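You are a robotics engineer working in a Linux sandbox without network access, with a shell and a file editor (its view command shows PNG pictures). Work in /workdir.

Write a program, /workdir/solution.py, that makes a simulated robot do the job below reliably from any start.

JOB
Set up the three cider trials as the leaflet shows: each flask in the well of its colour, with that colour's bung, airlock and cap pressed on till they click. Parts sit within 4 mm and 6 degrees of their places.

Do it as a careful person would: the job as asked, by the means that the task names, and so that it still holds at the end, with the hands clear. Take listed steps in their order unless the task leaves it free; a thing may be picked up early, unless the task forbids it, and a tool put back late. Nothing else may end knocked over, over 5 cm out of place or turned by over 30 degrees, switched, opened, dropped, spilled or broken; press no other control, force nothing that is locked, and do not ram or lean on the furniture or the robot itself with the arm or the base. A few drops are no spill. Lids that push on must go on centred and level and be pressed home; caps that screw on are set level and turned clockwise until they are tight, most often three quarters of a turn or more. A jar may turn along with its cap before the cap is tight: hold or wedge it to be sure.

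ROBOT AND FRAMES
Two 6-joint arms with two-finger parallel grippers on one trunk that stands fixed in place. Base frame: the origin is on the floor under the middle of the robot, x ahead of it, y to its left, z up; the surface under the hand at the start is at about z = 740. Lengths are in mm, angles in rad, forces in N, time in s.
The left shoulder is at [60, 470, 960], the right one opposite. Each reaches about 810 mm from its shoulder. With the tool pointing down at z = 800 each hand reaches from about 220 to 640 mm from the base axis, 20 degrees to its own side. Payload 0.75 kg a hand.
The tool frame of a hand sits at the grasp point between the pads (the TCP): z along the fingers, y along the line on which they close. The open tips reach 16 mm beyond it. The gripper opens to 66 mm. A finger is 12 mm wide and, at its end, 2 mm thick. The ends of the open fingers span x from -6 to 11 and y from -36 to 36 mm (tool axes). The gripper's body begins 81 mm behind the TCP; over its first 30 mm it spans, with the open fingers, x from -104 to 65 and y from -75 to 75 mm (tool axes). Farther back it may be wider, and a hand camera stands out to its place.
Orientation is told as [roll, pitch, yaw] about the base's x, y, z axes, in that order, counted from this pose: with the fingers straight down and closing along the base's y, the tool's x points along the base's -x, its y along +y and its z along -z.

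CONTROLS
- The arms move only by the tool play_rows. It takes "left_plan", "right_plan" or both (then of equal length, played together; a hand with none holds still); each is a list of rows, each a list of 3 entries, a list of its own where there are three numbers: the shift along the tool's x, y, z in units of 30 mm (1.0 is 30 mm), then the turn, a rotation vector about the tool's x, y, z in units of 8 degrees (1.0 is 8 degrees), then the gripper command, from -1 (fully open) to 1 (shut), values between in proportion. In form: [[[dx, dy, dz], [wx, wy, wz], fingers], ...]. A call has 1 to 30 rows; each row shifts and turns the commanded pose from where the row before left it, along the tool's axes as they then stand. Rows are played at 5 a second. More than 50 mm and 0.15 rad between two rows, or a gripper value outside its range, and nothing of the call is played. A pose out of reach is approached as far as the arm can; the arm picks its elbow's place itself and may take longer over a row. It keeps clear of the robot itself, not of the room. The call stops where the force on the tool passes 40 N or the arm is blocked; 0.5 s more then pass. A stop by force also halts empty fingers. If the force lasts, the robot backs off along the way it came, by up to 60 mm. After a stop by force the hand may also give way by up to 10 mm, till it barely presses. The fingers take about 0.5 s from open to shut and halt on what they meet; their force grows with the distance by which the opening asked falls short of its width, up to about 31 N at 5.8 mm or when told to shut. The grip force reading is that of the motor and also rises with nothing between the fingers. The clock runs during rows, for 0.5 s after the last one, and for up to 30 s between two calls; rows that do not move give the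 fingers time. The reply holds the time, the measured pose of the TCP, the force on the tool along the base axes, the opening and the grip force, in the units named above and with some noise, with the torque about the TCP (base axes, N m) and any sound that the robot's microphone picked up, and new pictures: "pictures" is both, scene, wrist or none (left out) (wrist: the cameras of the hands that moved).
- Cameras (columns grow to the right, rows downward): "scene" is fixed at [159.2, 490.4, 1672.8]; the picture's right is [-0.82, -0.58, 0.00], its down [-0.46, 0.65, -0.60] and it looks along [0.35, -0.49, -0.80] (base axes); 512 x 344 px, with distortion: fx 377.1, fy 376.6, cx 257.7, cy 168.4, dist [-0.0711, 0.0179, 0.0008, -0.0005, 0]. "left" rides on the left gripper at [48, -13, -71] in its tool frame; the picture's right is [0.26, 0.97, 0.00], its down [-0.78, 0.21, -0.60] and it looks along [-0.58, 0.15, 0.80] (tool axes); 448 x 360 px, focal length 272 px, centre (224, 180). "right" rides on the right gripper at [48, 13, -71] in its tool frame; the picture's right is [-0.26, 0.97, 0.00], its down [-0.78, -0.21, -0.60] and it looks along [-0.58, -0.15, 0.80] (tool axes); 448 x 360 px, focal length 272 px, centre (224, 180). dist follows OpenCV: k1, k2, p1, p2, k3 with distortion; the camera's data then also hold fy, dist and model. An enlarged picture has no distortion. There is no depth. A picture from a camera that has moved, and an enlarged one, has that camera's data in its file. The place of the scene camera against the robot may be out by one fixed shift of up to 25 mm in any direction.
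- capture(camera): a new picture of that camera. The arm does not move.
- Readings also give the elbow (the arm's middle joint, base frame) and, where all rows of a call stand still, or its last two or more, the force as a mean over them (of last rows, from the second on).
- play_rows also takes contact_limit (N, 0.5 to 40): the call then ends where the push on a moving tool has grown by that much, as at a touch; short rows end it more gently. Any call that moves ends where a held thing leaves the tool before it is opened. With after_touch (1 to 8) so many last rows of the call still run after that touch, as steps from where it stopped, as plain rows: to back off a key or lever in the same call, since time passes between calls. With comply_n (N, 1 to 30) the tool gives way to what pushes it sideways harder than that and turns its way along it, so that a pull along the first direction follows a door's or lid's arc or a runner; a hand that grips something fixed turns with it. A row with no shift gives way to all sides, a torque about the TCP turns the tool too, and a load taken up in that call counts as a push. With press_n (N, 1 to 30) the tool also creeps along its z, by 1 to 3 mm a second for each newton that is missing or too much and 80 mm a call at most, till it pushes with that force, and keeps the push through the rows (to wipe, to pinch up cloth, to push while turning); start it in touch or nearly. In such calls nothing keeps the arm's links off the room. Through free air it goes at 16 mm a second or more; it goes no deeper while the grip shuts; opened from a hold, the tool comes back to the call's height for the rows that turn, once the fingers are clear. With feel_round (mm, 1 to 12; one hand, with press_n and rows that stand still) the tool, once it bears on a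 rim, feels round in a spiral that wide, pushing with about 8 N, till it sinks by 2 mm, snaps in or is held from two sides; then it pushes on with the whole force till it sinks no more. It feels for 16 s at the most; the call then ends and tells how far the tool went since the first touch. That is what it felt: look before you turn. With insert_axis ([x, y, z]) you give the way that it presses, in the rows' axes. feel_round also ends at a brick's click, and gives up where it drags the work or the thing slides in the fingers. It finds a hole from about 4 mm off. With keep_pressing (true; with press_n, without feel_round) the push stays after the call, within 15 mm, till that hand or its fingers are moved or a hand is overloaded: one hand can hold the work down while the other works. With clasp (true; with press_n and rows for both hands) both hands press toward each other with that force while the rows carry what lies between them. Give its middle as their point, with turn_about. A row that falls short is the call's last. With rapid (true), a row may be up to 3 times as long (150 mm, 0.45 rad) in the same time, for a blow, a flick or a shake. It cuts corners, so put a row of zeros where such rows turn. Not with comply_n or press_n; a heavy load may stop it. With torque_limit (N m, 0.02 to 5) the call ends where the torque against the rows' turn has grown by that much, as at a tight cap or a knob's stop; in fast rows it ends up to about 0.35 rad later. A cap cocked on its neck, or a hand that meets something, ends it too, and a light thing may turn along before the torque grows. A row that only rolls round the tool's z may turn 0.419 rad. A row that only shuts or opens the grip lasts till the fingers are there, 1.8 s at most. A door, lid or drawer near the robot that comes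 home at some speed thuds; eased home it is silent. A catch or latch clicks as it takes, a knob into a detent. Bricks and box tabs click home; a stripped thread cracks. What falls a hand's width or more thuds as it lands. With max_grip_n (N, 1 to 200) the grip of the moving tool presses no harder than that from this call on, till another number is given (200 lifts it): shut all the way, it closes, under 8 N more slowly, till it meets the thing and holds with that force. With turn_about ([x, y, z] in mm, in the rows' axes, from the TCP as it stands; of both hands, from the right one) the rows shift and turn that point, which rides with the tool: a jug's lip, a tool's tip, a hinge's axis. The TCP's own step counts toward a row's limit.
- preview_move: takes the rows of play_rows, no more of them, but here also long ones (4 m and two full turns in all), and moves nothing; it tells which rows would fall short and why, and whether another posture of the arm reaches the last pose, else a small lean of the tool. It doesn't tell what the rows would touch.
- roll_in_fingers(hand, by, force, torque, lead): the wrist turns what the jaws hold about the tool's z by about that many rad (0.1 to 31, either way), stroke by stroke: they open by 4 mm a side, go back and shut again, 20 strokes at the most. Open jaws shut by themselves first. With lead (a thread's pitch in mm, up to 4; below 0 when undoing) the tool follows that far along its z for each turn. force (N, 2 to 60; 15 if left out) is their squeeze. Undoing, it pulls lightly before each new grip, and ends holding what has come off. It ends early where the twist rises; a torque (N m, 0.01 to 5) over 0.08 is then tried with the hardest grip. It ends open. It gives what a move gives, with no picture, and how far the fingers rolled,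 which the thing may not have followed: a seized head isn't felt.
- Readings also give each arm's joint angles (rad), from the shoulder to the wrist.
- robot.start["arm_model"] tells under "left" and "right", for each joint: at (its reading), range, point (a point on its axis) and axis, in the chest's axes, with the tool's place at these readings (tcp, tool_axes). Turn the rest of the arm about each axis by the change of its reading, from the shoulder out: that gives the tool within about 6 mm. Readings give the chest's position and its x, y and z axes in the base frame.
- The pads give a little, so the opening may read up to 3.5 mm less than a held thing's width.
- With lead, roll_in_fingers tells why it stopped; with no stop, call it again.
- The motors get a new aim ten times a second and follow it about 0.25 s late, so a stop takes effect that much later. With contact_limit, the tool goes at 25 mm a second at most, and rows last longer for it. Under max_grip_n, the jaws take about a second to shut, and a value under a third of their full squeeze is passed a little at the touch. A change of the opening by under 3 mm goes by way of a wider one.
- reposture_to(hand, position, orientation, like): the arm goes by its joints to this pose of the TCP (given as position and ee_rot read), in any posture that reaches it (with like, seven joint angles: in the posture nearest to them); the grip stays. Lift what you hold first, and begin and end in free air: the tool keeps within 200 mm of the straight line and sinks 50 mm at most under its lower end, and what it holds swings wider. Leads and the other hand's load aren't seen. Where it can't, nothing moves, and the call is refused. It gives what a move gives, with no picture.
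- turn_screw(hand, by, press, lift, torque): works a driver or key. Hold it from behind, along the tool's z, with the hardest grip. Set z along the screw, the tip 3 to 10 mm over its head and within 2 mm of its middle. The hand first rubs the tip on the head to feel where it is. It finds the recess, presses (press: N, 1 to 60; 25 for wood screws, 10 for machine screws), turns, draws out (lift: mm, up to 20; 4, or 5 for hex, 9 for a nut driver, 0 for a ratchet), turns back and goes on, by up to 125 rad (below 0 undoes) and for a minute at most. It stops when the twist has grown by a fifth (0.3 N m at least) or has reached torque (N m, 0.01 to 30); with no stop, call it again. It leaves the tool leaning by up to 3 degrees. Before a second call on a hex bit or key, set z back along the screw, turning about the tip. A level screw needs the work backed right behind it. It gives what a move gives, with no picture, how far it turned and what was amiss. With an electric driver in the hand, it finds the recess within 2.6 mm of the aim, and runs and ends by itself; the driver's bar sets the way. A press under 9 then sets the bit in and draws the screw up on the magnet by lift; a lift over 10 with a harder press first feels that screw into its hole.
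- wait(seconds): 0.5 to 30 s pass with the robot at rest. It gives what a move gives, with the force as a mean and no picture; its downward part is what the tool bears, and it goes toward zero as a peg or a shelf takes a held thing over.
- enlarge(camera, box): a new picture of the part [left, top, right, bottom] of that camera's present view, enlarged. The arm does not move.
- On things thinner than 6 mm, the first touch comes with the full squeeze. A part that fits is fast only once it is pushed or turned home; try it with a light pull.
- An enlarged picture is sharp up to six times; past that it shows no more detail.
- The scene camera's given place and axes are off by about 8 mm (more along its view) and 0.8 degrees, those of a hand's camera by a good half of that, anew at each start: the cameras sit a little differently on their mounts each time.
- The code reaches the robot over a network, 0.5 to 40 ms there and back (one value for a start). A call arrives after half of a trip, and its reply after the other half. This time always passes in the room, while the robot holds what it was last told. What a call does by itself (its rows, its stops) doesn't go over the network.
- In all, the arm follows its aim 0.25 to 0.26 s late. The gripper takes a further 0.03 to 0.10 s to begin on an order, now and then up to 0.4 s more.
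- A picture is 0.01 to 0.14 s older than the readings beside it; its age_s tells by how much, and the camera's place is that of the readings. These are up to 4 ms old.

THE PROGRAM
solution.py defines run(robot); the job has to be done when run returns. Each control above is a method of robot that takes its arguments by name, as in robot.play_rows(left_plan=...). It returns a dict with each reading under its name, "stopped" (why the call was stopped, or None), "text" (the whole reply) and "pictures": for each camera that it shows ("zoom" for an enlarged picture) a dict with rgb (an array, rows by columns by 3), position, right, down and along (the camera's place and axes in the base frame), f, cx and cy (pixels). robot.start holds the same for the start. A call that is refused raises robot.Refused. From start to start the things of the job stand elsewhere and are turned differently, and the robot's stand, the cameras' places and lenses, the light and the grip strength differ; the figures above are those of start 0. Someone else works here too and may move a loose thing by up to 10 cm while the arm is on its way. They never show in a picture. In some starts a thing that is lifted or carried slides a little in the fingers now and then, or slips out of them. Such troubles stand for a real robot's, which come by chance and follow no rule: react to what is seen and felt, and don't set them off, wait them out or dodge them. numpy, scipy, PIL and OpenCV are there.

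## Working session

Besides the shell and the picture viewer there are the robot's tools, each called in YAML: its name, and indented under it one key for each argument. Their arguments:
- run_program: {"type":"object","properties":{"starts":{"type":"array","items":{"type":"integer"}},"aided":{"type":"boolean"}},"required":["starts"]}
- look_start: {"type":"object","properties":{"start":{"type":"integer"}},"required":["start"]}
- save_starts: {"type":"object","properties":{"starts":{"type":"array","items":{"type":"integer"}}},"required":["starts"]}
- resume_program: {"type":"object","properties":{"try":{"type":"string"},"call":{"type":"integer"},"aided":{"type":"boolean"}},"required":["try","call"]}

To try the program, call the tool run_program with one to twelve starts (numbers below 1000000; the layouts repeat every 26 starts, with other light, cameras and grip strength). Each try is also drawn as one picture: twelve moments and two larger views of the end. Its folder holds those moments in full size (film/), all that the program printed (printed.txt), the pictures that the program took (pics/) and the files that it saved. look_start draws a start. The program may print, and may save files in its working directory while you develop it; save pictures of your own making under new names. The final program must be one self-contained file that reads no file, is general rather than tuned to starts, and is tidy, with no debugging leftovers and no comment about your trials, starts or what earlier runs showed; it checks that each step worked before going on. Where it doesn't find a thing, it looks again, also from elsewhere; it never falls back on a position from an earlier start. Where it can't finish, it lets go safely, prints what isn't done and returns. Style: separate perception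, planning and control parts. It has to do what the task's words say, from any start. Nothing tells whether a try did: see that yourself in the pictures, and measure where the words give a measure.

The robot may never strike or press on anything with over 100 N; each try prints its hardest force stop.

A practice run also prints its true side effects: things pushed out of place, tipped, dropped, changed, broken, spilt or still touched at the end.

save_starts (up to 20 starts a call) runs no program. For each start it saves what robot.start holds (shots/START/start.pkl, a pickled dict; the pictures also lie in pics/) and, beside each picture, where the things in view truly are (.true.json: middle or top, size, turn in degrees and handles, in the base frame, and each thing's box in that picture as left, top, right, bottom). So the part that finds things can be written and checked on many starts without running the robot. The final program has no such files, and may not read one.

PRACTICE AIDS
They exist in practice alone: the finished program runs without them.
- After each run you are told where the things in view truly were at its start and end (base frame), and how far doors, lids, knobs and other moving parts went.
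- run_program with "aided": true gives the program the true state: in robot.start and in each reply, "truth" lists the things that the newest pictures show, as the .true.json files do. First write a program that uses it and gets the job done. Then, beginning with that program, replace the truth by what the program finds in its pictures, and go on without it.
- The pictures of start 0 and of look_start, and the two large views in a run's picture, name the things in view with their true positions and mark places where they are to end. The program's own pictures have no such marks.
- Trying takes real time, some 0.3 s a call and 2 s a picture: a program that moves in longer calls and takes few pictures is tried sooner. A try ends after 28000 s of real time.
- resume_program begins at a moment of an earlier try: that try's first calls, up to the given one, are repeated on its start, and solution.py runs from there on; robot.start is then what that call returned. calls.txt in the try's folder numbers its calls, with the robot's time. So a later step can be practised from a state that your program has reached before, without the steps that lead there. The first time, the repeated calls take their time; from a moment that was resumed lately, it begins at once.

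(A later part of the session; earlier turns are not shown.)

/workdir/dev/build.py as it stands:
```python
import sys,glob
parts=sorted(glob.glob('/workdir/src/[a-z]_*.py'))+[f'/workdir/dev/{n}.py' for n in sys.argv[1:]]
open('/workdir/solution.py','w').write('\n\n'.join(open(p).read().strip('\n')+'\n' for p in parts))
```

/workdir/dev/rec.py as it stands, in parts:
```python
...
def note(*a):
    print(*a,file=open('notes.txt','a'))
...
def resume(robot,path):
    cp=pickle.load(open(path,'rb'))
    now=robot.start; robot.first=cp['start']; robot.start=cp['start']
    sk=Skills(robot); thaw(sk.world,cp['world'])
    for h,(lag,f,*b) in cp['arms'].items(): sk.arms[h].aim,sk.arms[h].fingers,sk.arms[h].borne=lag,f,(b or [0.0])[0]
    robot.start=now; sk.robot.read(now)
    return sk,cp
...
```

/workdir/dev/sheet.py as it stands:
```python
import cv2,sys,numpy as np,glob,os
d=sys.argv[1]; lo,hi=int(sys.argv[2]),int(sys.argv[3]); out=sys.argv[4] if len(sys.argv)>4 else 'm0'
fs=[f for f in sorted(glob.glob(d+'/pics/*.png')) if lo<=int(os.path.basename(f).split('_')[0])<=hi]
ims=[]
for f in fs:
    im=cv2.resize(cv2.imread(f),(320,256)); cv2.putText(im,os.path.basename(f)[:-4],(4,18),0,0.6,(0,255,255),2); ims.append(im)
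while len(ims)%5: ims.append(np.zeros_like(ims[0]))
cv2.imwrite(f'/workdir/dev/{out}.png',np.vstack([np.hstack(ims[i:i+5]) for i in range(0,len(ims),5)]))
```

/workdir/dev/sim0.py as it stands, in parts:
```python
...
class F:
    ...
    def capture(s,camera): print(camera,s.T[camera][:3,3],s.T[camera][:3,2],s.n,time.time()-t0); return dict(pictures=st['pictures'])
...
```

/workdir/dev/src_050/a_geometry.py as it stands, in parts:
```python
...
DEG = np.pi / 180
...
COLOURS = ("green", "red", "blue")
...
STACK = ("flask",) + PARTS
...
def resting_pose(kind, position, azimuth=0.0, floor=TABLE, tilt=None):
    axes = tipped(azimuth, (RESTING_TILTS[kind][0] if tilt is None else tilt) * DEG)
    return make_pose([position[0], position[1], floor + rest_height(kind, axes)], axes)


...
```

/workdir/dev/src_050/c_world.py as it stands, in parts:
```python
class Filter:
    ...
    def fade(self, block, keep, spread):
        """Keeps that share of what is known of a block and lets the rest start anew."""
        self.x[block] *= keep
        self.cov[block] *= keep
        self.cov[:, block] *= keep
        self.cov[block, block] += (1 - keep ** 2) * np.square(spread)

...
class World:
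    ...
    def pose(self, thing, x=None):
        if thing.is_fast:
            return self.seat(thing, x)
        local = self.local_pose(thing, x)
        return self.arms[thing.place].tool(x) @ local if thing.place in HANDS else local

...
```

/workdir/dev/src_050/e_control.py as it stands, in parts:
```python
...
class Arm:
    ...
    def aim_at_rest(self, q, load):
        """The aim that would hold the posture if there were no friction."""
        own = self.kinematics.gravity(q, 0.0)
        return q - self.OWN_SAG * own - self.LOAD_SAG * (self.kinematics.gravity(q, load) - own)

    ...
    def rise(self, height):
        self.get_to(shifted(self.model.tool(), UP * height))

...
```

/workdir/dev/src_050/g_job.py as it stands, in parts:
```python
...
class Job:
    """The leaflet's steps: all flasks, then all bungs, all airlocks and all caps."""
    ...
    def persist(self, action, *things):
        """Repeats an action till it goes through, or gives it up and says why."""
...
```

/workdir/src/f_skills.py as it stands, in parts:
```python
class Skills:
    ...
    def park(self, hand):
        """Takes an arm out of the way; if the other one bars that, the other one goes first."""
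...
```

```bash
cd /workdir && cp dev/final_050.py solution.py; d=$(ls -d runs/05*_start324 | tail -1); sed -n '/after survey/,$p' $d/notes.txt | cut -c1-200 | head -50
```

```text
(no output)
```

```bash
cd /workdir && tail -4 runs/050_start324/notes.txt; cat > dev/res4.py <<'E'
def _run(robot):
    sk,cp=resume(robot,'/workdir/runs/049_start324/cp_survey.pkl'); job=Job.__new__(Job)
    job.skills,job.world,job.planner=sk,sk.world,sk.planner; w=job.world
    job.steps=[job.world.things[k,c] for k in STACK for c in COLOURS]; job.brought_forward=set()
    for a in sk.arms.values(): a.aim=a.aim_at_rest(a.q,0.0)
    for c,xy,az in (('blue',(413,-450),-90),('red',(393,189),30),('green',(446,-262),90)):
        w.things['airlock',c].base=resting_pose('airlock',xy,az*DEG); w.estimate.fade(w.things['airlock',c].numbers,0.0,[8,8,1,.1,.3])
    sk.arms['left'].rise(80)
    t=w.things['bung','green']; note('after survey',t.place,t.may_have_tumbled)
    t.place,t.base,t.trust,t.last_seen='table',resting_pose('bung',(412,-3)),3,None
    w.estimate.fade(t.numbers,0.0,[3,3,0.4,0.2*DEG,0.2*DEG])
    for _ in range(2):
        job.persist(job.bring_forward,t)
        sk.park('left'); sk.park('right')
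        r=robot.capture(camera='scene'); print(w.pose(t)[:3,2:].T,[(x['centre'],x['tilt']) for x in r['truth'] if x['name']=='green bung'])
        if w.pose(t)[2,2]>0.9: break
E
python dev/build.py rec full res4
```

```text
           ~~~~~~~~~~~~~~~~~^^^^^^
KeyError: 'left'

END 0s cpu 1s 1 calls; CRASH
```

resume_program:
  try: "039_start324"
  call: 119
  aided: true

```text
start 324: the program ran to its end; ended at 355 s after 30 calls; force stops 0; side effects: none; picture: runs/051_start324/film.png
truly, at the start (base frame, mm): sweet cider flask middle [435.0, -357.0, 805.0], turned -139.0 degrees; sharp cider flask middle [523.0, -619.0, 805.0], turned 50.0 degrees; bitter cider flask middle [602.0, -405.0, 805.0], turned -6.0 degrees; red bung middle [451.0, 103.0, 754.0], turned -44.0 degrees; red airlock middle [743.0, 238.0, 756.0], turned 156.0 degrees; red cap middle [474.0, 235.0, 748.0], turned -96.0 degrees; green bung middle [546.0, 186.0, 754.0], turned 116.0 degrees; green airlock middle [626.0, 10.0, 756.0], turned -137.0 degrees; green cap middle [328.0, 89.0, 748.0], turned -178.0 degrees; blue bung middle [365.0, -78.0, 754.0], turned -56.0 degrees; blue airlock middle [544.0, 24.0, 784.0], turned 173.0 degrees; blue cap middle [432.0, -104.0, 748.0], turned -27.0 degrees
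truly, at the end (base frame, mm): sweet cider flask middle [435.0, -357.0, 805.0], turned -139.0 degrees; sharp cider flask middle [523.0, -619.0, 805.0], turned 50.0 degrees; bitter cider flask middle [602.0, -405.0, 805.0], turned -6.0 degrees; red bung middle [451.0, 103.0, 754.0], turned -44.0 degrees; red airlock middle [393.0, 189.0, 756.0], turned 30.0 degrees; red cap middle [474.0, 235.0, 748.0], turned -96.0 degrees; green bung middle [423.0, 0.0, 754.0], turned -98.0 degrees; green airlock middle [446.0, -226.0, 756.0], turned -180.0 degrees; green cap middle [328.0, 89.0, 748.0], turned -178.0 degrees; blue bung middle [365.0, -78.0, 754.0], turned -56.0 degrees; blue airlock middle [413.0, -486.0, 756.0], turned 89.0 degrees; blue cap middle [432.0, -104.0, 748.0], turned -27.0 degrees
[[  0.     0.     1.  ]
 [419.88  -0.43 740.  ]] [([423.0, 0.0, 754.0], 0)]
45s 31 calls; relay gb
```

```bash
cd /workdir && cp dev/final_050.py solution.py; d=$(ls -d runs/05*_start324 | tail -1); sed -n '/after survey/,$p' $d/notes.txt | grep -v -E "settle|slide" | cut -c1-200 | head -50
```

```text
after survey table False
=== forward green bung t=2s
CHECKPOINT 1_fw_green_bung after call 1
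[2] travel left n=1 to [ 334.  496. 1061.] z [-0.01  0.01 -1.  ] off [ 4.19 -3.58  1.3 ] [ 0.39  0.29 -0.73]
[3] travel right n=3 to [396. -20. 806.] z [-0.  0. -1.] off [-2.64  1.68  0.06] [ 0.1   0.08 -0.05]
[4] suspect green bung table
[4] around right gb+ rb+ rc+ bc+
[5] close right green bung=True  green bung: est-true [-3.33 -0.27 -0.26] tilt est 65.4 true 64 over seat [-115.27  152.71 -116.54] true rel [-107.  616.  -49.] est rel [-102.87  617.27  -49.23]
[6] travel right n=1 to [ 332. -497. 1058.] z [-0.01 -0.   -1.  ] off [ 2.02  2.8  -1.5 ] [-0.1   0.55  0.13]
[7] travel left n=2 to [435.   6. 784.] z [ 0.26  0.06 -0.96] off [0.48 2.08 4.29] [-0.24 -0.66 -0.05]
[8] around left gb+ bb+
[9] close left green bung=True  green bung: est-true [-3.65  0.14 -0.45] tilt est 65.8 true 64 over seat [-115.29  152.64 -116.64] true rel [-107.  616.  -49.] est rel [-103.34  617.24  -49.43]
take green bung left cost 0.30 widths [34 34] sq True q [-1.02  1.02  0.9   0.2   1.15  1.64] open 66 at [425.   2. 750.] z [ 0.19  0.03 -0.98]
[10] open left 66 -> 66.1
[11] travel left n=1 to [397.  -6. 809.] z [ 0.19  0.03 -0.98] off [1.74 0.71 1.44] [ 0.11  0.15 -0.2 ]
[18] open left 0 -> 31.6
set_down green bung at [420.   0. 740.]
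[21] travel left n=1 to [418.  -2. 820.] z [ 0.81  0.13 -0.57] off [ 1.19 -1.21  3.96] [-0.62 -0.44 -0.2 ]
[22] close left green bung=True  green bung: est-true [-3.09 -0.91  0.2 ] tilt est 1.9 true 1 over seat [-117.49  149.57  -82.54] true rel [-98. 619.  -7.] est rel [-93.73 619.14  -6.77]
[22] landing turn 1.5 levelled
[25] relax left F [0.  1.3 0.1]
[26] open left 56 -> 55.4
[28] open left 66 -> 65.9
[29] travel left n=1 to [ 330.  501. 1056.] z [-0.01 -0.01 -1.  ] off [-0.33  0.84 -4.25] [-0.33  0.69  0.25]
END 45s cpu 8s 31 calls; relay gb
```

```bash
cd /workdir && python dev/build.py && cmp solution.py dev/final_050.py && grep -cE "note\(|pickle|open\(|truth" solution.py
```

```text
0
```

run_program:
  starts: [327,328,329,330,331,332,333,334,335,336,337,338]

```text
start 327: the program ran to its end; ended at 928 s after 587 calls; force stops 0; side effects: none; picture: runs/052_start327/film.png
truly, at the start (base frame, mm): sweet cider flask middle [435.0, -246.0, 805.0], turned 29.0 degrees; sharp cider flask middle [273.0, 0.0, 805.0], turned -104.0 degrees; bitter cider flask middle [604.0, -125.0, 805.0], turned 17.0 degrees; red bung middle [663.0, 326.0, 754.0], turned -99.0 degrees; red airlock middle [501.0, 226.0, 756.0], turned -7.0 degrees; red cap middle [423.0, 376.0, 748.0], turned 134.0 degrees; green bung middle [411.0, 445.0, 754.0], turned -164.0 degrees; green airlock middle [684.0, 402.0, 756.0], turned 123.0 degrees; green cap middle [256.0, 228.0, 748.0], turned -137.0 degrees; blue bung middle [456.0, 311.0, 754.0], turned -177.0 degrees; blue airlock middle [542.0, 328.0, 760.0], turned -122.0 degrees; blue cap middle [349.0, 164.0, 748.0], turned 29.0 degrees; airlock stand middle [595.0, 285.0, 750.0], turned -90.0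 degrees; cider trial leaflet middle [771.0, 18.0, 873.0], turned -89.0 degrees
truly, at the end (base frame, mm): sweet cider flask middle [494.0, 109.0, 815.0], turned 87.0 degrees; sharp cider flask middle [494.0, 0.0, 815.0], turned -83.0 degrees; bitter cider flask middle [495.0, -109.0, 815.0], turned 28.0 degrees; red bung middle [494.0, 109.0, 881.0], turned -126.0 degrees; red airlock middle [494.0, 109.0, 919.0], turned 51.0 degrees; red cap middle [494.0, 109.0, 955.0], turned 110.0 degrees; green bung middle [494.0, 0.0, 881.0], turned -151.0 degrees; green airlock middle [494.0, 0.0, 919.0], turned 27.0 degrees; green cap middle [494.0, 0.0, 955.0], turned 24.0 degrees; blue bung middle [495.0, -109.0, 881.0], turned -11.0 degrees; blue airlock middle [495.0, -109.0, 919.0], turned -14.0 degrees; blue cap middle [495.0, -109.0, 955.0], turned 6.0 degrees
The three trials are set up.

start 328: the program ran to its end; ended at 850 s after 543 calls; force stops 0; side effects: none; picture: runs/052_start328/film.png
truly, at the start (base frame, mm): sweet cider flask middle [304.0, -305.0, 805.0], turned 58.0 degrees; sharp cider flask middle [666.0, -594.0, 805.0], turned 86.0 degrees; bitter cider flask middle [410.0, -510.0, 805.0], turned 0.0 degrees; red bung middle [455.0, 234.0, 754.0], turned 163.0 degrees; red airlock middle [694.0, 100.0, 756.0], turned -22.0 degrees; red cap middle [380.0, -41.0, 748.0], turned 118.0 degrees; green bung middle [529.0, -13.0, 754.0], turned 28.0 degrees; green airlock middle [382.0, 60.0, 756.0], turned -12.0 degrees; green cap middle [320.0, -138.0, 748.0], turned -176.0 degrees; blue bung middle [294.0, 98.0, 754.0], turned 104.0 degrees; blue airlock middle [596.0, -56.0, 756.0], turned 152.0 degrees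; blue cap middle [577.0, -192.0, 748.0], turned -97.0 degrees; cider trial leaflet middle [716.0, -263.0, 873.0], turned -90.0 degrees; airlock stand middle [595.0, 85.0, 750.0], turned -90.0 degrees
truly, at the end (base frame, mm): sweet cider flask middle [494.0, -90.0, 815.0], turned 64.0 degrees; sharp cider flask middle [495.0, -199.0, 815.0], turned 128.0 degrees; bitter cider flask middle [494.0, -311.0, 815.0], turned 26.0 degrees; red cap middle [494.0, -90.0, 955.0], turned 110.0 degrees; green airlock middle [495.0, -199.0, 919.0], turned 124.0 degrees; green cap middle [495.0, -199.0, 955.0], turned 162.0 degrees; blue bung middle [494.0, -311.0, 881.0], turned 53.0 degrees; blue airlock middle [494.0, -311.0, 919.0], turned 38.0 degrees; blue cap middle [494.0, -311.0, 955.0], turned -78.0 degrees
The three trials are set up.

start 329: the program ran to its end; ended at 848 s after 548 calls; force stops 0; side effects: none; picture: runs/052_start329/film.png
truly, at the start (base frame, mm): sweet cider flask middle [461.0, -233.0, 805.0], turned -174.0 degrees; sharp cider flask middle [349.0, 17.0, 805.0], turned -72.0 degrees; bitter cider flask middle [754.0, -204.0, 805.0], turned 58.0 degrees; red bung middle [765.0, 382.0, 754.0], turned -157.0 degrees; red airlock middle [491.0, 381.0, 756.0], turned 31.0 degrees; red cap middle [309.0, 523.0, 748.0], turned -132.0 degrees; green bung middle [289.0, 220.0, 754.0], turned 43.0 degrees; green airlock middle [607.0, 568.0, 756.0], turned -170.0 degrees; green cap middle [513.0, 514.0, 748.0], turned 48.0 degrees; blue bung middle [596.0, 143.0, 754.0], turned 111.0 degrees; blue airlock middle [402.0, 205.0, 756.0], turned -3.0 degrees; blue cap middle [365.0, 439.0, 748.0], turned -122.0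 degrees; airlock stand middle [595.0, 385.0, 750.0], turned -90.0 degrees
truly, at the end (base frame, mm): red airlock middle [496.0, 209.0, 919.0], turned 62.0 degrees; red cap middle [496.0, 209.0, 955.0], turned -179.0 degrees; green cap middle [494.0, 100.0, 955.0], turned 1.0 degrees; blue airlock middle [495.0, -10.0, 919.0], turned -45.0 degrees; blue cap middle [495.0, -10.0, 955.0], turned 31.0 degrees
The three trials are set up.

start 330: the program ran to its end; ended at 838 s after 532 calls; force stops 0; side effects: none; picture: runs/052_start330/film.png
truly, at the start (base frame, mm): sweet cider flask middle [606.0, -394.0, 805.0], turned -152.0 degrees; sharp cider flask middle [380.0, -407.0, 805.0], turned 68.0 degrees; bitter cider flask middle [328.0, -241.0, 805.0], turned 90.0 degrees; red bung middle [613.0, 72.0, 754.0], turned -149.0 degrees; red airlock middle [615.0, -142.0, 756.0], turned -166.0 degrees; red cap middle [385.0, 118.0, 748.0], turned 178.0 degrees; green bung middle [461.0, 427.0, 754.0], turned 39.0 degrees; green airlock middle [476.0, 326.0, 756.0], turned 79.0 degrees; green cap middle [272.0, 385.0, 748.0], turned -82.0 degrees; blue bung middle [495.0, 244.0, 754.0], turned -127.0 degrees; blue airlock middle [359.0, 219.0, 756.0], turned 124.0 degrees; blue cap middle [682.0, 403.0, 748.0], turned -104.0 degrees; airlock stand middle [595.0, 285.0, 750.0], turned -90.0 degrees; cider trial leaflet middle [777.0, 89.0, 873.0], turned -85.0 degrees
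truly, at the end (base frame, mm): bitter cider flask middle [494.0, -109.0, 815.0], turned 94.0 degrees; red cap middle [494.0, 110.0, 955.0], turned -175.0 degrees; green bung middle [496.0, 0.0, 881.0], turned 147.0 degrees; green airlock middle [496.0, 0.0, 919.0], turned 30.0 degrees; green cap middle [496.0, 0.0, 955.0], turned 98.0 degrees; blue bung middle [494.0, -109.0, 881.0], turned -38.0 degrees; blue airlock middle [494.0, -109.0, 919.0], turned 32.0 degrees; blue cap middle [494.0, -109.0, 955.0], turned -98.0 degrees
The three trials are set up.

start 331: the program ran to its end; ended at 733 s after 481 calls; force stops 0; side effects: none; picture: runs/052_start331/film.png
truly, at the start (base frame, mm): sweet cider flask middle [310.0, -230.0, 805.0], turned 153.0 degrees; sharp cider flask middle [575.0, -337.0, 805.0], turned -150.0 degrees; bitter cider flask middle [589.0, -210.0, 805.0], turned -4.0 degrees; red bung middle [393.0, 446.0, 754.0], turned -93.0 degrees; red airlock middle [352.0, 286.0, 756.0], turned -2.0 degrees; red cap middle [398.0, 99.0, 748.0], turned -77.0 degrees; green bung middle [533.0, 471.0, 754.0], turned 123.0 degrees; green airlock middle [648.0, 432.0, 756.0], turned -124.0 degrees; green cap middle [411.0, 312.0, 748.0], turned 147.0 degrees; blue bung middle [344.0, 40.0, 754.0], turned -13.0 degrees; blue airlock middle [307.0, 120.0, 756.0], turned 10.0 degrees; blue cap middle [727.0, 327.0, 748.0], turned 96.0 degrees; airlock stand middle [595.0, 285.0, 750.0], turned -90.0 degrees
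truly, at the end (base frame, mm): sweet cider flask middle [494.0, 109.0, 815.0], turned -166.0 degrees; sharp cider flask middle [496.0, 1.0, 815.0], turned -109.0 degrees; bitter cider flask middle [495.0, -109.0, 815.0], turned 11.0 degrees; red bung middle [494.0, 109.0, 881.0], turned -129.0 degrees; red airlock middle [494.0, 109.0, 919.0], turned 62.0 degrees; red cap middle [494.0, 109.0, 955.0], turned -82.0 degrees; green bung middle [496.0, 1.0, 881.0], turned 46.0 degrees; green airlock middle [496.0, 1.0, 919.0], turned 45.0 degrees; green cap middle [496.0, 1.0, 955.0], turned -70.0 degrees; blue bung middle [495.0, -109.0, 881.0], turned -31.0 degrees; blue airlock middle [495.0, -109.0, 919.0], turned 42.0 degrees; blue cap middle [495.0, -109.0, 955.0], turned 94.0 degrees
The three trials are set up.

start 332: the program ran to its end; ended at 880 s after 564 calls; force stops 0; side effects: none; picture: runs/052_start332/film.png
truly, at the start (base frame, mm): sweet cider flask middle [369.0, -165.0, 805.0], turned 41.0 degrees; sharp cider flask middle [448.0, -446.0, 805.0], turned 154.0 degrees; bitter cider flask middle [634.0, -317.0, 805.0], turned -171.0 degrees; red bung middle [565.0, 222.0, 754.0], turned 94.0 degrees; red airlock middle [682.0, 56.0, 756.0], turned -130.0 degrees; red cap middle [474.0, 358.0, 748.0], turned -109.0 degrees; green bung middle [405.0, 10.0, 754.0], turned 74.0 degrees; green airlock middle [328.0, 172.0, 756.0], turned -130.0 degrees; green cap middle [424.0, -60.0, 748.0], turned -77.0 degrees; blue bung middle [469.0, 204.0, 754.0], turned 143.0 degrees; blue airlock middle [654.0, 109.0, 756.0], turned 112.0 degrees; blue cap middle [435.0, 97.0, 748.0], turned 152.0 degrees; airlock stand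 middle [646.0, 245.0, 750.0], turned -90.0 degrees
truly, at the end (base frame, mm): sweet cider flask middle [546.0, 60.0, 815.0], turned 88.0 degrees; sharp cider flask middle [544.0, -50.0, 815.0], turned -162.0 degrees; bitter cider flask middle [544.0, -159.0, 815.0], turned -153.0 degrees; red bung middle [546.0, 60.0, 881.0], turned 79.0 degrees; red airlock middle [546.0, 60.0, 919.0], turned 73.0 degrees; red cap middle [546.0, 60.0, 955.0], turned 22.0 degrees; green bung middle [544.0, -50.0, 881.0], turned 65.0 degrees; green airlock middle [544.0, -50.0, 919.0], turned 49.0 degrees; green cap middle [544.0, -50.0, 955.0], turned -108.0 degrees; blue bung middle [544.0, -159.0, 881.0], turned 83.0 degrees; blue airlock middle [544.0, -159.0, 919.0], turned -17.0 degrees; blue cap middle [544.0, -159.0, 955.0], turned 128.0 degrees
The three trials are set up.

start 333: the program ran to its end; ended at 888 s after 558 calls; force stops 0; side effects: none; picture: runs/052_start333/film.png
truly, at the start (base frame, mm): sweet cider flask middle [558.0, -350.0, 805.0], turned -26.0 degrees; sharp cider flask middle [298.0, -50.0, 805.0], turned 21.0 degrees; bitter cider flask middle [607.0, -216.0, 805.0], turned 109.0 degrees; red bung middle [329.0, 85.0, 754.0], turned -24.0 degrees; red airlock middle [355.0, 114.0, 756.0], turned 71.0 degrees; red cap middle [483.0, 296.0, 748.0], turned 19.0 degrees; green bung middle [692.0, 429.0, 754.0], turned 107.0 degrees; green airlock middle [372.0, 298.0, 756.0], turned -106.0 degrees; green cap middle [703.0, 322.0, 748.0], turned 32.0 degrees; blue bung middle [522.0, 414.0, 754.0], turned 6.0 degrees; blue airlock middle [494.0, 512.0, 756.0], turned 12.0 degrees; blue cap middle [637.0,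 77.0, 748.0], turned -80.0 degrees; airlock stand middle [595.0, 285.0, 750.0], turned -90.0 degrees
truly, at the end (base frame, mm): sweet cider flask middle [495.0, 109.0, 815.0], turned 55.0 degrees; sharp cider flask middle [495.0, -2.0, 815.0], turned 42.0 degrees; bitter cider flask middle [494.0, -109.0, 815.0], turned 118.0 degrees; red bung middle [495.0, 109.0, 881.0], turned -9.0 degrees; red airlock middle [495.0, 109.0, 919.0], turned -71.0 degrees; red cap middle [495.0, 109.0, 955.0], turned 4.0 degrees; green bung middle [495.0, -2.0, 881.0], turned 63.0 degrees; green airlock middle [495.0, -2.0, 919.0], turned 53.0 degrees; green cap middle [495.0, -2.0, 955.0], turned -1.0 degrees; blue bung middle [494.0, -109.0, 881.0], turned 102.0 degrees; blue airlock middle [494.0, -109.0, 919.0], turned 40.0 degrees; blue cap middle [494.0, -109.0, 955.0], turned -129.0 degrees
The three trials are set up.

start 334: the program did not end by itself; ended at 198 s after 115 calls; force stops 0; side effects: none; picture: runs/052_start334/film.png
truly, at the start (base frame, mm): sweet cider flask middle [392.0, -398.0, 805.0], turned 105.0 degrees; sharp cider flask middle [670.0, -395.0, 805.0], turned 91.0 degrees; bitter cider flask middle [598.0, -248.0, 805.0], turned -46.0 degrees; red bung middle [430.0, 186.0, 754.0], turned -179.0 degrees; red airlock middle [415.0, -24.0, 756.0], turned 169.0 degrees; red cap middle [477.0, 328.0, 748.0], turned -46.0 degrees; green bung middle [459.0, 123.0, 754.0], turned 3.0 degrees; green airlock middle [714.0, 178.0, 756.0], turned 98.0 degrees; green cap middle [446.0, 243.0, 748.0], turned 173.0 degrees; blue bung middle [340.0, 263.0, 754.0], turned 72.0 degrees; blue airlock middle [333.0, 1.0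, 756.0], turned 118.0 degrees; blue cap middle [387.0, -179.0, 748.0], turned -128.0 degrees; airlock stand middle [595.0, 185.0, 750.0], turned -90.0 degrees
truly, at the end (base frame, mm): sweet cider flask middle [392.0, -398.0, 805.0], turned 105.0 degrees; sharp cider flask middle [670.0, -395.0, 805.0], turned 91.0 degrees; bitter cider flask middle [598.0, -248.0, 805.0], turned -46.0 degrees; red bung middle [430.0, 186.0, 754.0], turned -179.0 degrees; red airlock middle [415.0, -24.0, 756.0], turned 169.0 degrees; red cap middle [477.0, 328.0, 748.0], turned -46.0 degrees; green bung middle [459.0, 123.0, 754.0], turned 3.0 degrees; green airlock middle [714.0, 178.0, 756.0], turned 98.0 degrees; green cap middle [446.0, 243.0, 748.0], turned 173.0 degrees; blue bung middle [340.0, 263.0, 754.0], turned 72.0 degrees; blue airlock middle [333.0, 1.0, 756.0], turned 118.0 degrees; blue cap middle [387.0, -179.0, 748.0], turned -128.0 degrees; cider trial leaflet middle [796.0, -119.0, 873.0], turned -91.0 degrees; airlock stand middle [595.0, 185.0, 750.0], turned -90.0 degrees

start 335: the program ran to its end; ended at 772 s after 504 calls; force stops 0; side effects: none; picture: runs/052_start335/film.png
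truly, at the start (base frame, mm): sweet cider flask middle [386.0, -253.0, 805.0], turned 99.0 degrees; sharp cider flask middle [550.0, -355.0, 805.0], turned 150.0 degrees; bitter cider flask middle [393.0, -136.0, 805.0], turned -165.0 degrees; red bung middle [284.0, 59.0, 754.0], turned -112.0 degrees; red airlock middle [375.0, 424.0, 756.0], turned -27.0 degrees; red cap middle [455.0, 248.0, 748.0], turned -136.0 degrees; green bung middle [524.0, 299.0, 754.0], turned -44.0 degrees; green airlock middle [635.0, -44.0, 756.0], turned -13.0 degrees; green cap middle [477.0, 431.0, 748.0], turned -154.0 degrees; blue bung middle [712.0, 273.0, 754.0], turned -171.0 degrees; blue airlock middle [223.0, 149.0, 756.0], turned 28.0 degrees; blue cap middle [370.0, -31.0, 748.0], turned -145.0 degrees; airlock stand middle [595.0, 285.0, 750.0], turned -90.0 degrees
truly, at the end (base frame, mm): sweet cider flask middle [494.0, 110.0, 815.0], turned 152.0 degrees; sharp cider flask middle [494.0, 0.0, 815.0], turned -171.0 degrees; bitter cider flask middle [494.0, -110.0, 815.0], turned -170.0 degrees; green bung middle [494.0, 0.0, 881.0], turned -69.0 degrees; green airlock middle [494.0, 0.0, 919.0], turned 114.0 degrees; blue bung middle [494.0, -110.0, 881.0], turned 130.0 degrees; blue airlock middle [494.0, -110.0, 919.0], turned 45.0 degrees; blue cap middle [494.0, -110.0, 955.0], turned -157.0 degrees
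The three trials are set up.

start 336: the program ran to its end; ended at 984 s after 622 calls; force stops 0; side effects: none; picture: runs/052_start336/film.png
truly, at the start (base frame, mm): sweet cider flask middle [579.0, -410.0, 805.0], turned -87.0 degrees; sharp cider flask middle [606.0, -237.0, 805.0], turned -10.0 degrees; bitter cider flask middle [350.0, -298.0, 805.0], turned 122.0 degrees; red bung middle [355.0, -149.0, 754.0], turned 83.0 degrees; red airlock middle [349.0, 103.0, 756.0], turned -119.0 degrees; red cap middle [290.0, 240.0, 748.0], turned 32.0 degrees; green bung middle [478.0, 225.0, 754.0], turned -27.0 degrees; green airlock middle [682.0, 183.0, 756.0], turned 135.0 degrees; green cap middle [476.0, 349.0, 748.0], turned 37.0 degrees; blue bung middle [499.0, 120.0, 754.0], turned 80.0 degrees; blue airlock middle [569.0, 301.0, 756.0], turned 168.0 degrees; blue cap middle [344.0, 14.0, 748.0], turned 129.0 degrees; airlock stand middle [595.0, 135.0, 750.0], turned -90.0 degrees
truly, at the end (base frame, mm): sweet cider flask middle [494.0, -39.0, 815.0], turned -50.0 degrees; sharp cider flask middle [493.0, -151.0, 815.0], turned 0.0 degrees; bitter cider flask middle [494.0, -259.0, 815.0], turned 118.0 degrees; red bung middle [494.0, -39.0, 881.0], turned -110.0 degrees; red airlock middle [494.0, -39.0, 919.0], turned 110.0 degrees; red cap middle [494.0, -39.0, 955.0], turned -127.0 degrees; green bung middle [493.0, -151.0, 881.0], turned 60.0 degrees; green airlock middle [493.0, -151.0, 919.0], turned 61.0 degrees; green cap middle [493.0, -151.0, 955.0], turned 9.0 degrees; blue bung middle [494.0, -259.0, 881.0], turned 17.0 degrees; blue airlock middle [494.0, -259.0, 919.0], turned 101.0 degrees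; blue cap middle [494.0, -259.0, 955.0], turned 95.0 degrees
The three trials are set up.

start 337: the program ran to its end; ended at 820 s after 545 calls; force stops 1, the hardest at 40 N; side effects: none; picture: runs/052_start337/film.png
truly, at the start (base frame, mm): sweet cider flask middle [454.0, -276.0, 805.0], turned 70.0 degrees; sharp cider flask middle [548.0, -400.0, 805.0], turned -103.0 degrees; bitter cider flask middle [342.0, -16.0, 805.0], turned 20.0 degrees; red bung middle [408.0, 275.0, 754.0], turned 20.0 degrees; red airlock middle [350.0, 490.0, 756.0], turned -49.0 degrees; red cap middle [304.0, 141.0, 748.0], turned -84.0 degrees; green bung middle [511.0, 343.0, 754.0], turned -143.0 degrees; green airlock middle [686.0, 382.0, 756.0], turned -165.0 degrees; green cap middle [491.0, 259.0, 748.0], turned -156.0 degrees; blue bung middle [380.0, 364.0, 754.0], turned -80.0 degrees; blue airlock middle [545.0, 509.0, 756.0], turned -28.0 degrees; blue cap middle [390.0, 89.0, 748.0], turned -49.0 degrees; airlock stand middle [595.0, 285.0, 750.0], turned -90.0 degrees; cider trial leaflet middle [756.0, -104.0, 873.0], turned -103.0 degrees
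truly, at the end (base frame, mm): sweet cider flask middle [494.0, 110.0, 815.0], turned -14.0 degrees; sharp cider flask middle [495.0, -1.0, 815.0], turned -79.0 degrees; bitter cider flask middle [494.0, -109.0, 815.0], turned -4.0 degrees; red bung middle [494.0, 110.0, 881.0], turned 9.0 degrees; red airlock middle [494.0, 110.0, 919.0], turned 40.0 degrees; red cap middle [494.0, 110.0, 955.0], turned -77.0 degrees; green bung middle [495.0, -1.0, 881.0], turned -169.0 degrees; green airlock middle [495.0, -1.0, 919.0], turned 51.0 degrees; green cap middle [495.0, -1.0, 955.0], turned -140.0 degrees; blue bung middle [494.0, -109.0, 881.0], turned 91.0 degrees; blue airlock middle [494.0, -109.0, 919.0], turned 40.0 degrees; blue cap middle [494.0, -109.0, 955.0], turned -68.0 degrees
The three trials are set up.

start 338: the program ran to its end; ended at 950 s after 567 calls; force stops 0; side effects: none; picture: runs/052_start338/film.png
truly, at the start (base frame, mm): sweet cider flask middle [560.0, -334.0, 805.0], turned -138.0 degrees; sharp cider flask middle [594.0, -478.0, 805.0], turned -139.0 degrees; bitter cider flask middle [342.0, -168.0, 805.0], turned 104.0 degrees; red bung middle [450.0, 134.0, 754.0], turned 35.0 degrees; red airlock middle [630.0, -28.0, 756.0], turned -24.0 degrees; red cap middle [445.0, 226.0, 748.0], turned -126.0 degrees; green bung middle [520.0, 319.0, 754.0], turned 145.0 degrees; green airlock middle [531.0, 203.0, 756.0], turned 92.0 degrees; green cap middle [608.0, 412.0, 748.0], turned 125.0 degrees; blue bung middle [436.0, -121.0, 754.0], turned -50.0 degrees; blue airlock middle [313.0, 217.0, 756.0], turned 124.0 degrees; blue cap middle [659.0, 92.0, 748.0], turned 81.0 degrees; airlock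 stand middle [645.0, 235.0, 750.0], turned -90.0 degrees
truly, at the end (base frame, mm): sharp cider flask middle [544.0, -51.0, 815.0], turned -100.0 degrees; bitter cider flask middle [543.0, -160.0, 815.0], turned 89.0 degrees; red bung middle [544.0, 61.0, 881.0], turned 31.0 degrees; red airlock middle [544.0, 61.0, 919.0], turned -16.0 degrees; red cap middle [544.0, 61.0, 955.0], turned 180.0 degrees; green bung middle [544.0, -51.0, 881.0], turned -23.0 degrees; green airlock middle [544.0, -51.0, 919.0], turned -175.0 degrees; green cap middle [544.0, -51.0, 955.0], turned 177.0 degrees; blue bung middle [543.0, -160.0, 881.0], turned -73.0 degrees; blue airlock middle [543.0, -160.0, 919.0], turned 112.0 degrees; blue cap middle [543.0, -160.0, 955.0], turned -11.0 degrees
The three trials are set up.
```

```bash
cd /workdir; cmp solution.py dev/final_050.py && echo same; d=runs/052_start334; ls -la $d; cat $d/printed.txt; awk '{printf "%s:%s:%s  ", $1,$2,substr($4,1,4)}' $d/calls.txt; echo; ls -la --time-style=full-iso $d/pics | grep png | awk '{print $7,$9}' | cut -c1-8,19- | tr '\n' ' '; python dev/sheet.py $d 0 200 m0
```

```text
same
total 1600
drwxr-xr-x   4 agent agent    4096 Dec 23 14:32 .
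drwxr-xr-x 189 agent agent    4096 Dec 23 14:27 ..
-rw-r--r--   1 agent agent    2257 Jan  1  1970 calls.txt
drwxr-xr-x   2 agent agent    4096 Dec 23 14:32 film
-rw-r--r--   1 agent agent 1474717 Jan  1  1970 film.png
drwxr-xr-x   2 agent agent    4096 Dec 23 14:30 pics
-rw-r--r--   1 agent agent       0 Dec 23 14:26 printed.txt
-rw-r--r--   1 agent agent  135826 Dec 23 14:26 solution.py
1:0.8:play  2:3.5:play  3:4.2:play  4:7.2:play  5:12.7:play  6:12.8:capt  7:15.3:play  8:15.3:capt  9:17.3:play  10:17.3:capt  11:20.5:play  12:20.5:capt  13:26.1:play  14:26.1:capt  15:29.7:play  16:29.7:capt  17:31.5:play  18:31.5:capt  19:34.3:play  20:34.3:capt  21:36.5:play  22:36.5:capt  23:39.1:play  24:39.1:capt  25:43.1:play  26:45.7:play  27:45.7:capt  28:47.6:play  29:47.6:capt  30:52.3:play  31:52.3:capt  32:54.5:play  33:54.6:capt  34:58.4:play  35:62.0:play  36:62.0:capt  37:63.9:play  38:63.9:capt  39:68.7:play  40:68.8:capt  41:71.2:play  42:71.2:capt  43:73.5:play  44:73.5:capt  45:76.4:play  46:76.4:capt  47:81.0:play  48:81.0:capt  49:84.1:play  50:84.2:capt  51:87.2:play  52:87.2:capt  53:90.5:play  54:90.5:capt  55:92.7:play  56:92.8:capt  57:97.1:play  58:101.0:play  59:101.0:capt  60:104.3:play  61:104.3:capt  62:106.1:play  63:106.1:capt  64:109.1:play  65:109.1:capt  66:110.7:play  67:110.8:capt  68:115.2:play  69:119.1:play  70:119.1:capt  71:122.4:play  72:122.4:capt  73:125.1:play  74:125.1:capt  75:128.0:play  76:128.0:capt  77:132.2:play  78:132.2:capt  79:136.9:play  80:136.9:capt  81:138.9:play  82:138.9:capt  83:141.7:play  84:141.7:capt  85:146.2:play  86:150.1:play  87:150.1:capt  88:153.1:play  89:153.1:capt  90:155.1:play  91:155.1:capt  92:157.4:play  93:157.4:capt  94:160.9:play  95:160.9:capt  96:165.1:play  97:165.1:capt  98:167.3:play  99:167.4:capt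  100:171.9:play  101:175.8:play  102:175.8:capt  103:180.9:play  104:180.9:capt  105:184.4:play  106:184.4:capt  107:188.4:play  108:188.5:capt  109:190.2:play  110:190.2:capt  111:194.2:play  112:196.8:play  113:196.8:capt  114:198.0:play  115:198.0:capt  
00:00:00 000_left.png 00:00:00 000_right.png 00:00:00 000_scene.png 00:00:00 008_left.png 00:00:00 010_left.png 00:00:00 012_left.png 00:00:00 015_left.png 00:00:00 018_left.png 00:00:00 020_left.png 00:00:00 023_right.png 00:00:00 025_right.png 00:00:00 027_right.png 00:00:00 030_right.png 00:00:00 034_right.png 00:00:00 036_right.png 00:00:00 039_left.png 00:00:00 041_left.png 00:00:00 045_left.png 00:00:00 048_right.png 00:00:00 050_left.png 00:00:00 053_right.png 00:00:00 055_left.png 00:00:00 058_right.png 00:00:00 060_left.png 00:00:00 063_left.png 00:00:00 065_right.png 00:00:00 068_right.png 00:00:00 070_left.png 00:00:00 074_right.png 00:00:00 077_left.png 00:00:00 079_right.png 00:00:00 081_right.png 00:00:00 084_left.png 00:00:00 088_right.png 00:00:00 090_right.png 00:00:00 092_left.png 00:00:00 095_left.png 00:00:00 097_right.png 00:00:00 100_left.png 00:00:00 102_left.png 00:00:00 104_right.png 00:00:00 108_left.png 00:00:00 110_right.png 00:00:00 113_left.png 00:00:00 115_left.png 00:00:00 117_left.png 00:00:00 120_right.png 00:00:00 122_right.png 00:00:00 126_right.png 00:00:00 128_left.png 00:00:00 130_right.png 00:00:00 133_left.png 00:00:00 135_left.png 00:00:00 138_right.png 00:00:00 140_right.png 
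```

View /workdir/runs/052_start334/film.png

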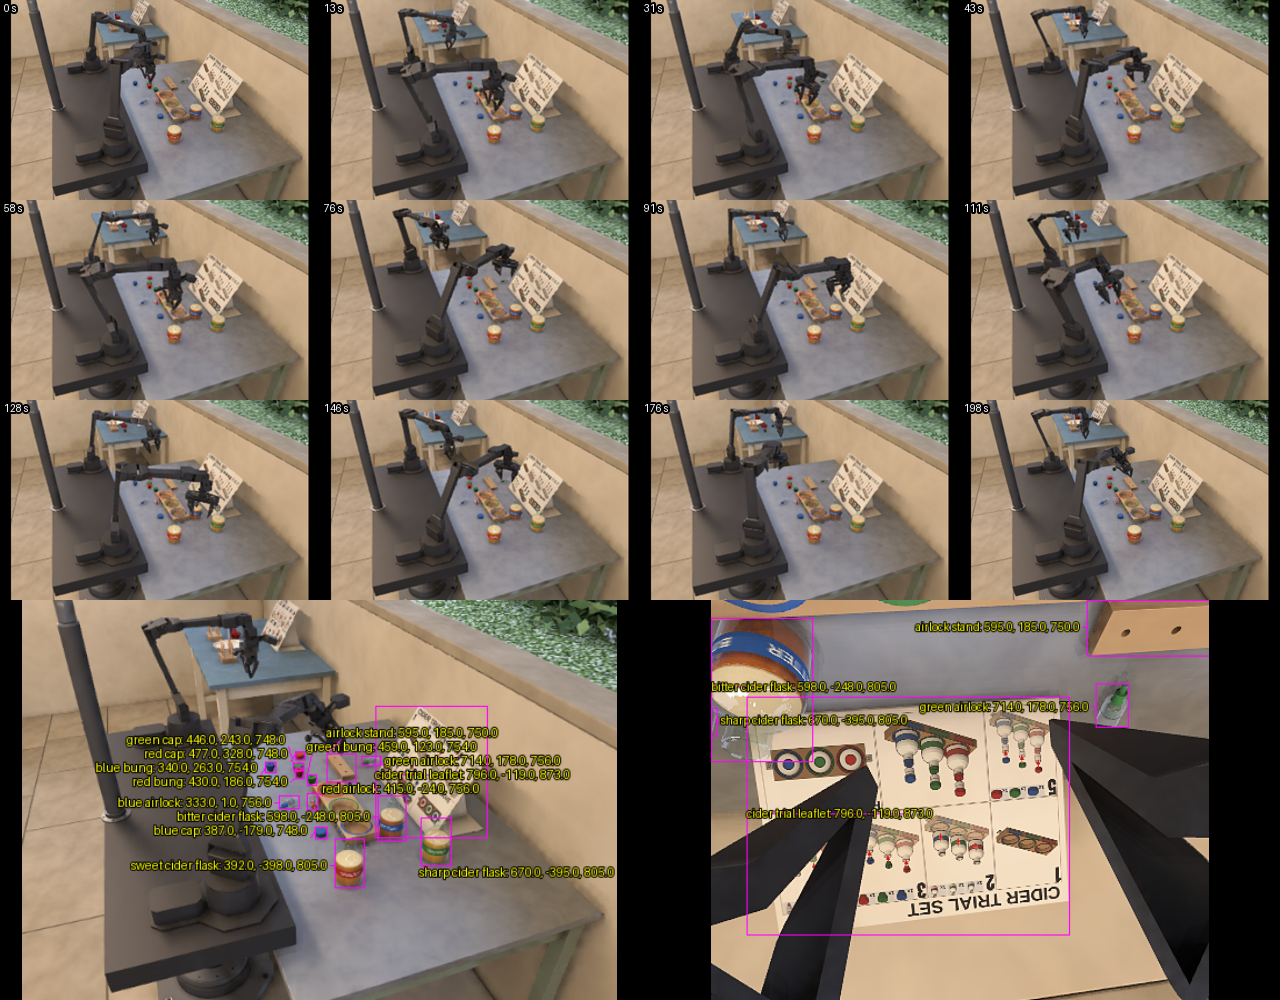

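```bash
cd /workdir && ls && ls dev | head -100 && wc -l src/* && ls runs/052_start334/pics | wc -l
```

```text
__pycache__
dev
pics
runs
shots
solution.py
src
start0
a.png
arg.txt
ba0.py
base.py
bt.py
bt2.py
build.py
c1.txt
c2.txt
cache.pkl
cache.py
cases.pkl
chk.py
cl.py
colstat.py
cover.py
crops.py
cv0.py
cv1.py
cvres_a_0.pkl
cvres_a_1.pkl
cvres_b_[.pkl
cvres_c_[.pkl
drop.py
e1.py
e2.py
e3.py
early.py
ed.py
ends.py
ex.sh
far1.py
far2.py
far3.py
far4.py
fdrop.py
ff.py
final_037.py
final_039.py
final_050.py
fitfinger.py
fitflask.py
fitshape.py
fitshape2.py
fl.py
fl2.py
fl3.py
fo1.py
fr.py
fr2.py
fric.py
fric2.py
fric3.py
fric4.py
full.py
g.png
grip.py
hl.py
hl2.py
hl3.py
hl_027.pkl
hl_029.pkl
hl_030.pkl
jumps.py
kin0.py
lagan.py
lay.py
layouts.pkl
lf.pkl
lf1.py
lf2.py
lf3.py
load.py
lr.py
lr2.py
lt.py
m.png
m0.png
m1.png
m2.png
mklay.py
mklay2.py
mont.py
montage.py
mv.py
nc.py
nud.py
o1.txt
o2.txt
old.py
p1.py
p2.py
p3.py
p4.py
p5.py
p6.py
pb.py
pic.py
pk.py
poses5.pkl
   376 src/a_geometry.py
   471 src/b_perception.py
   560 src/c_world.py
   666 src/d_planning.py
   263 src/e_control.py
   306 src/f_skills.py
   110 src/g_job.py
  2752 total
110
```

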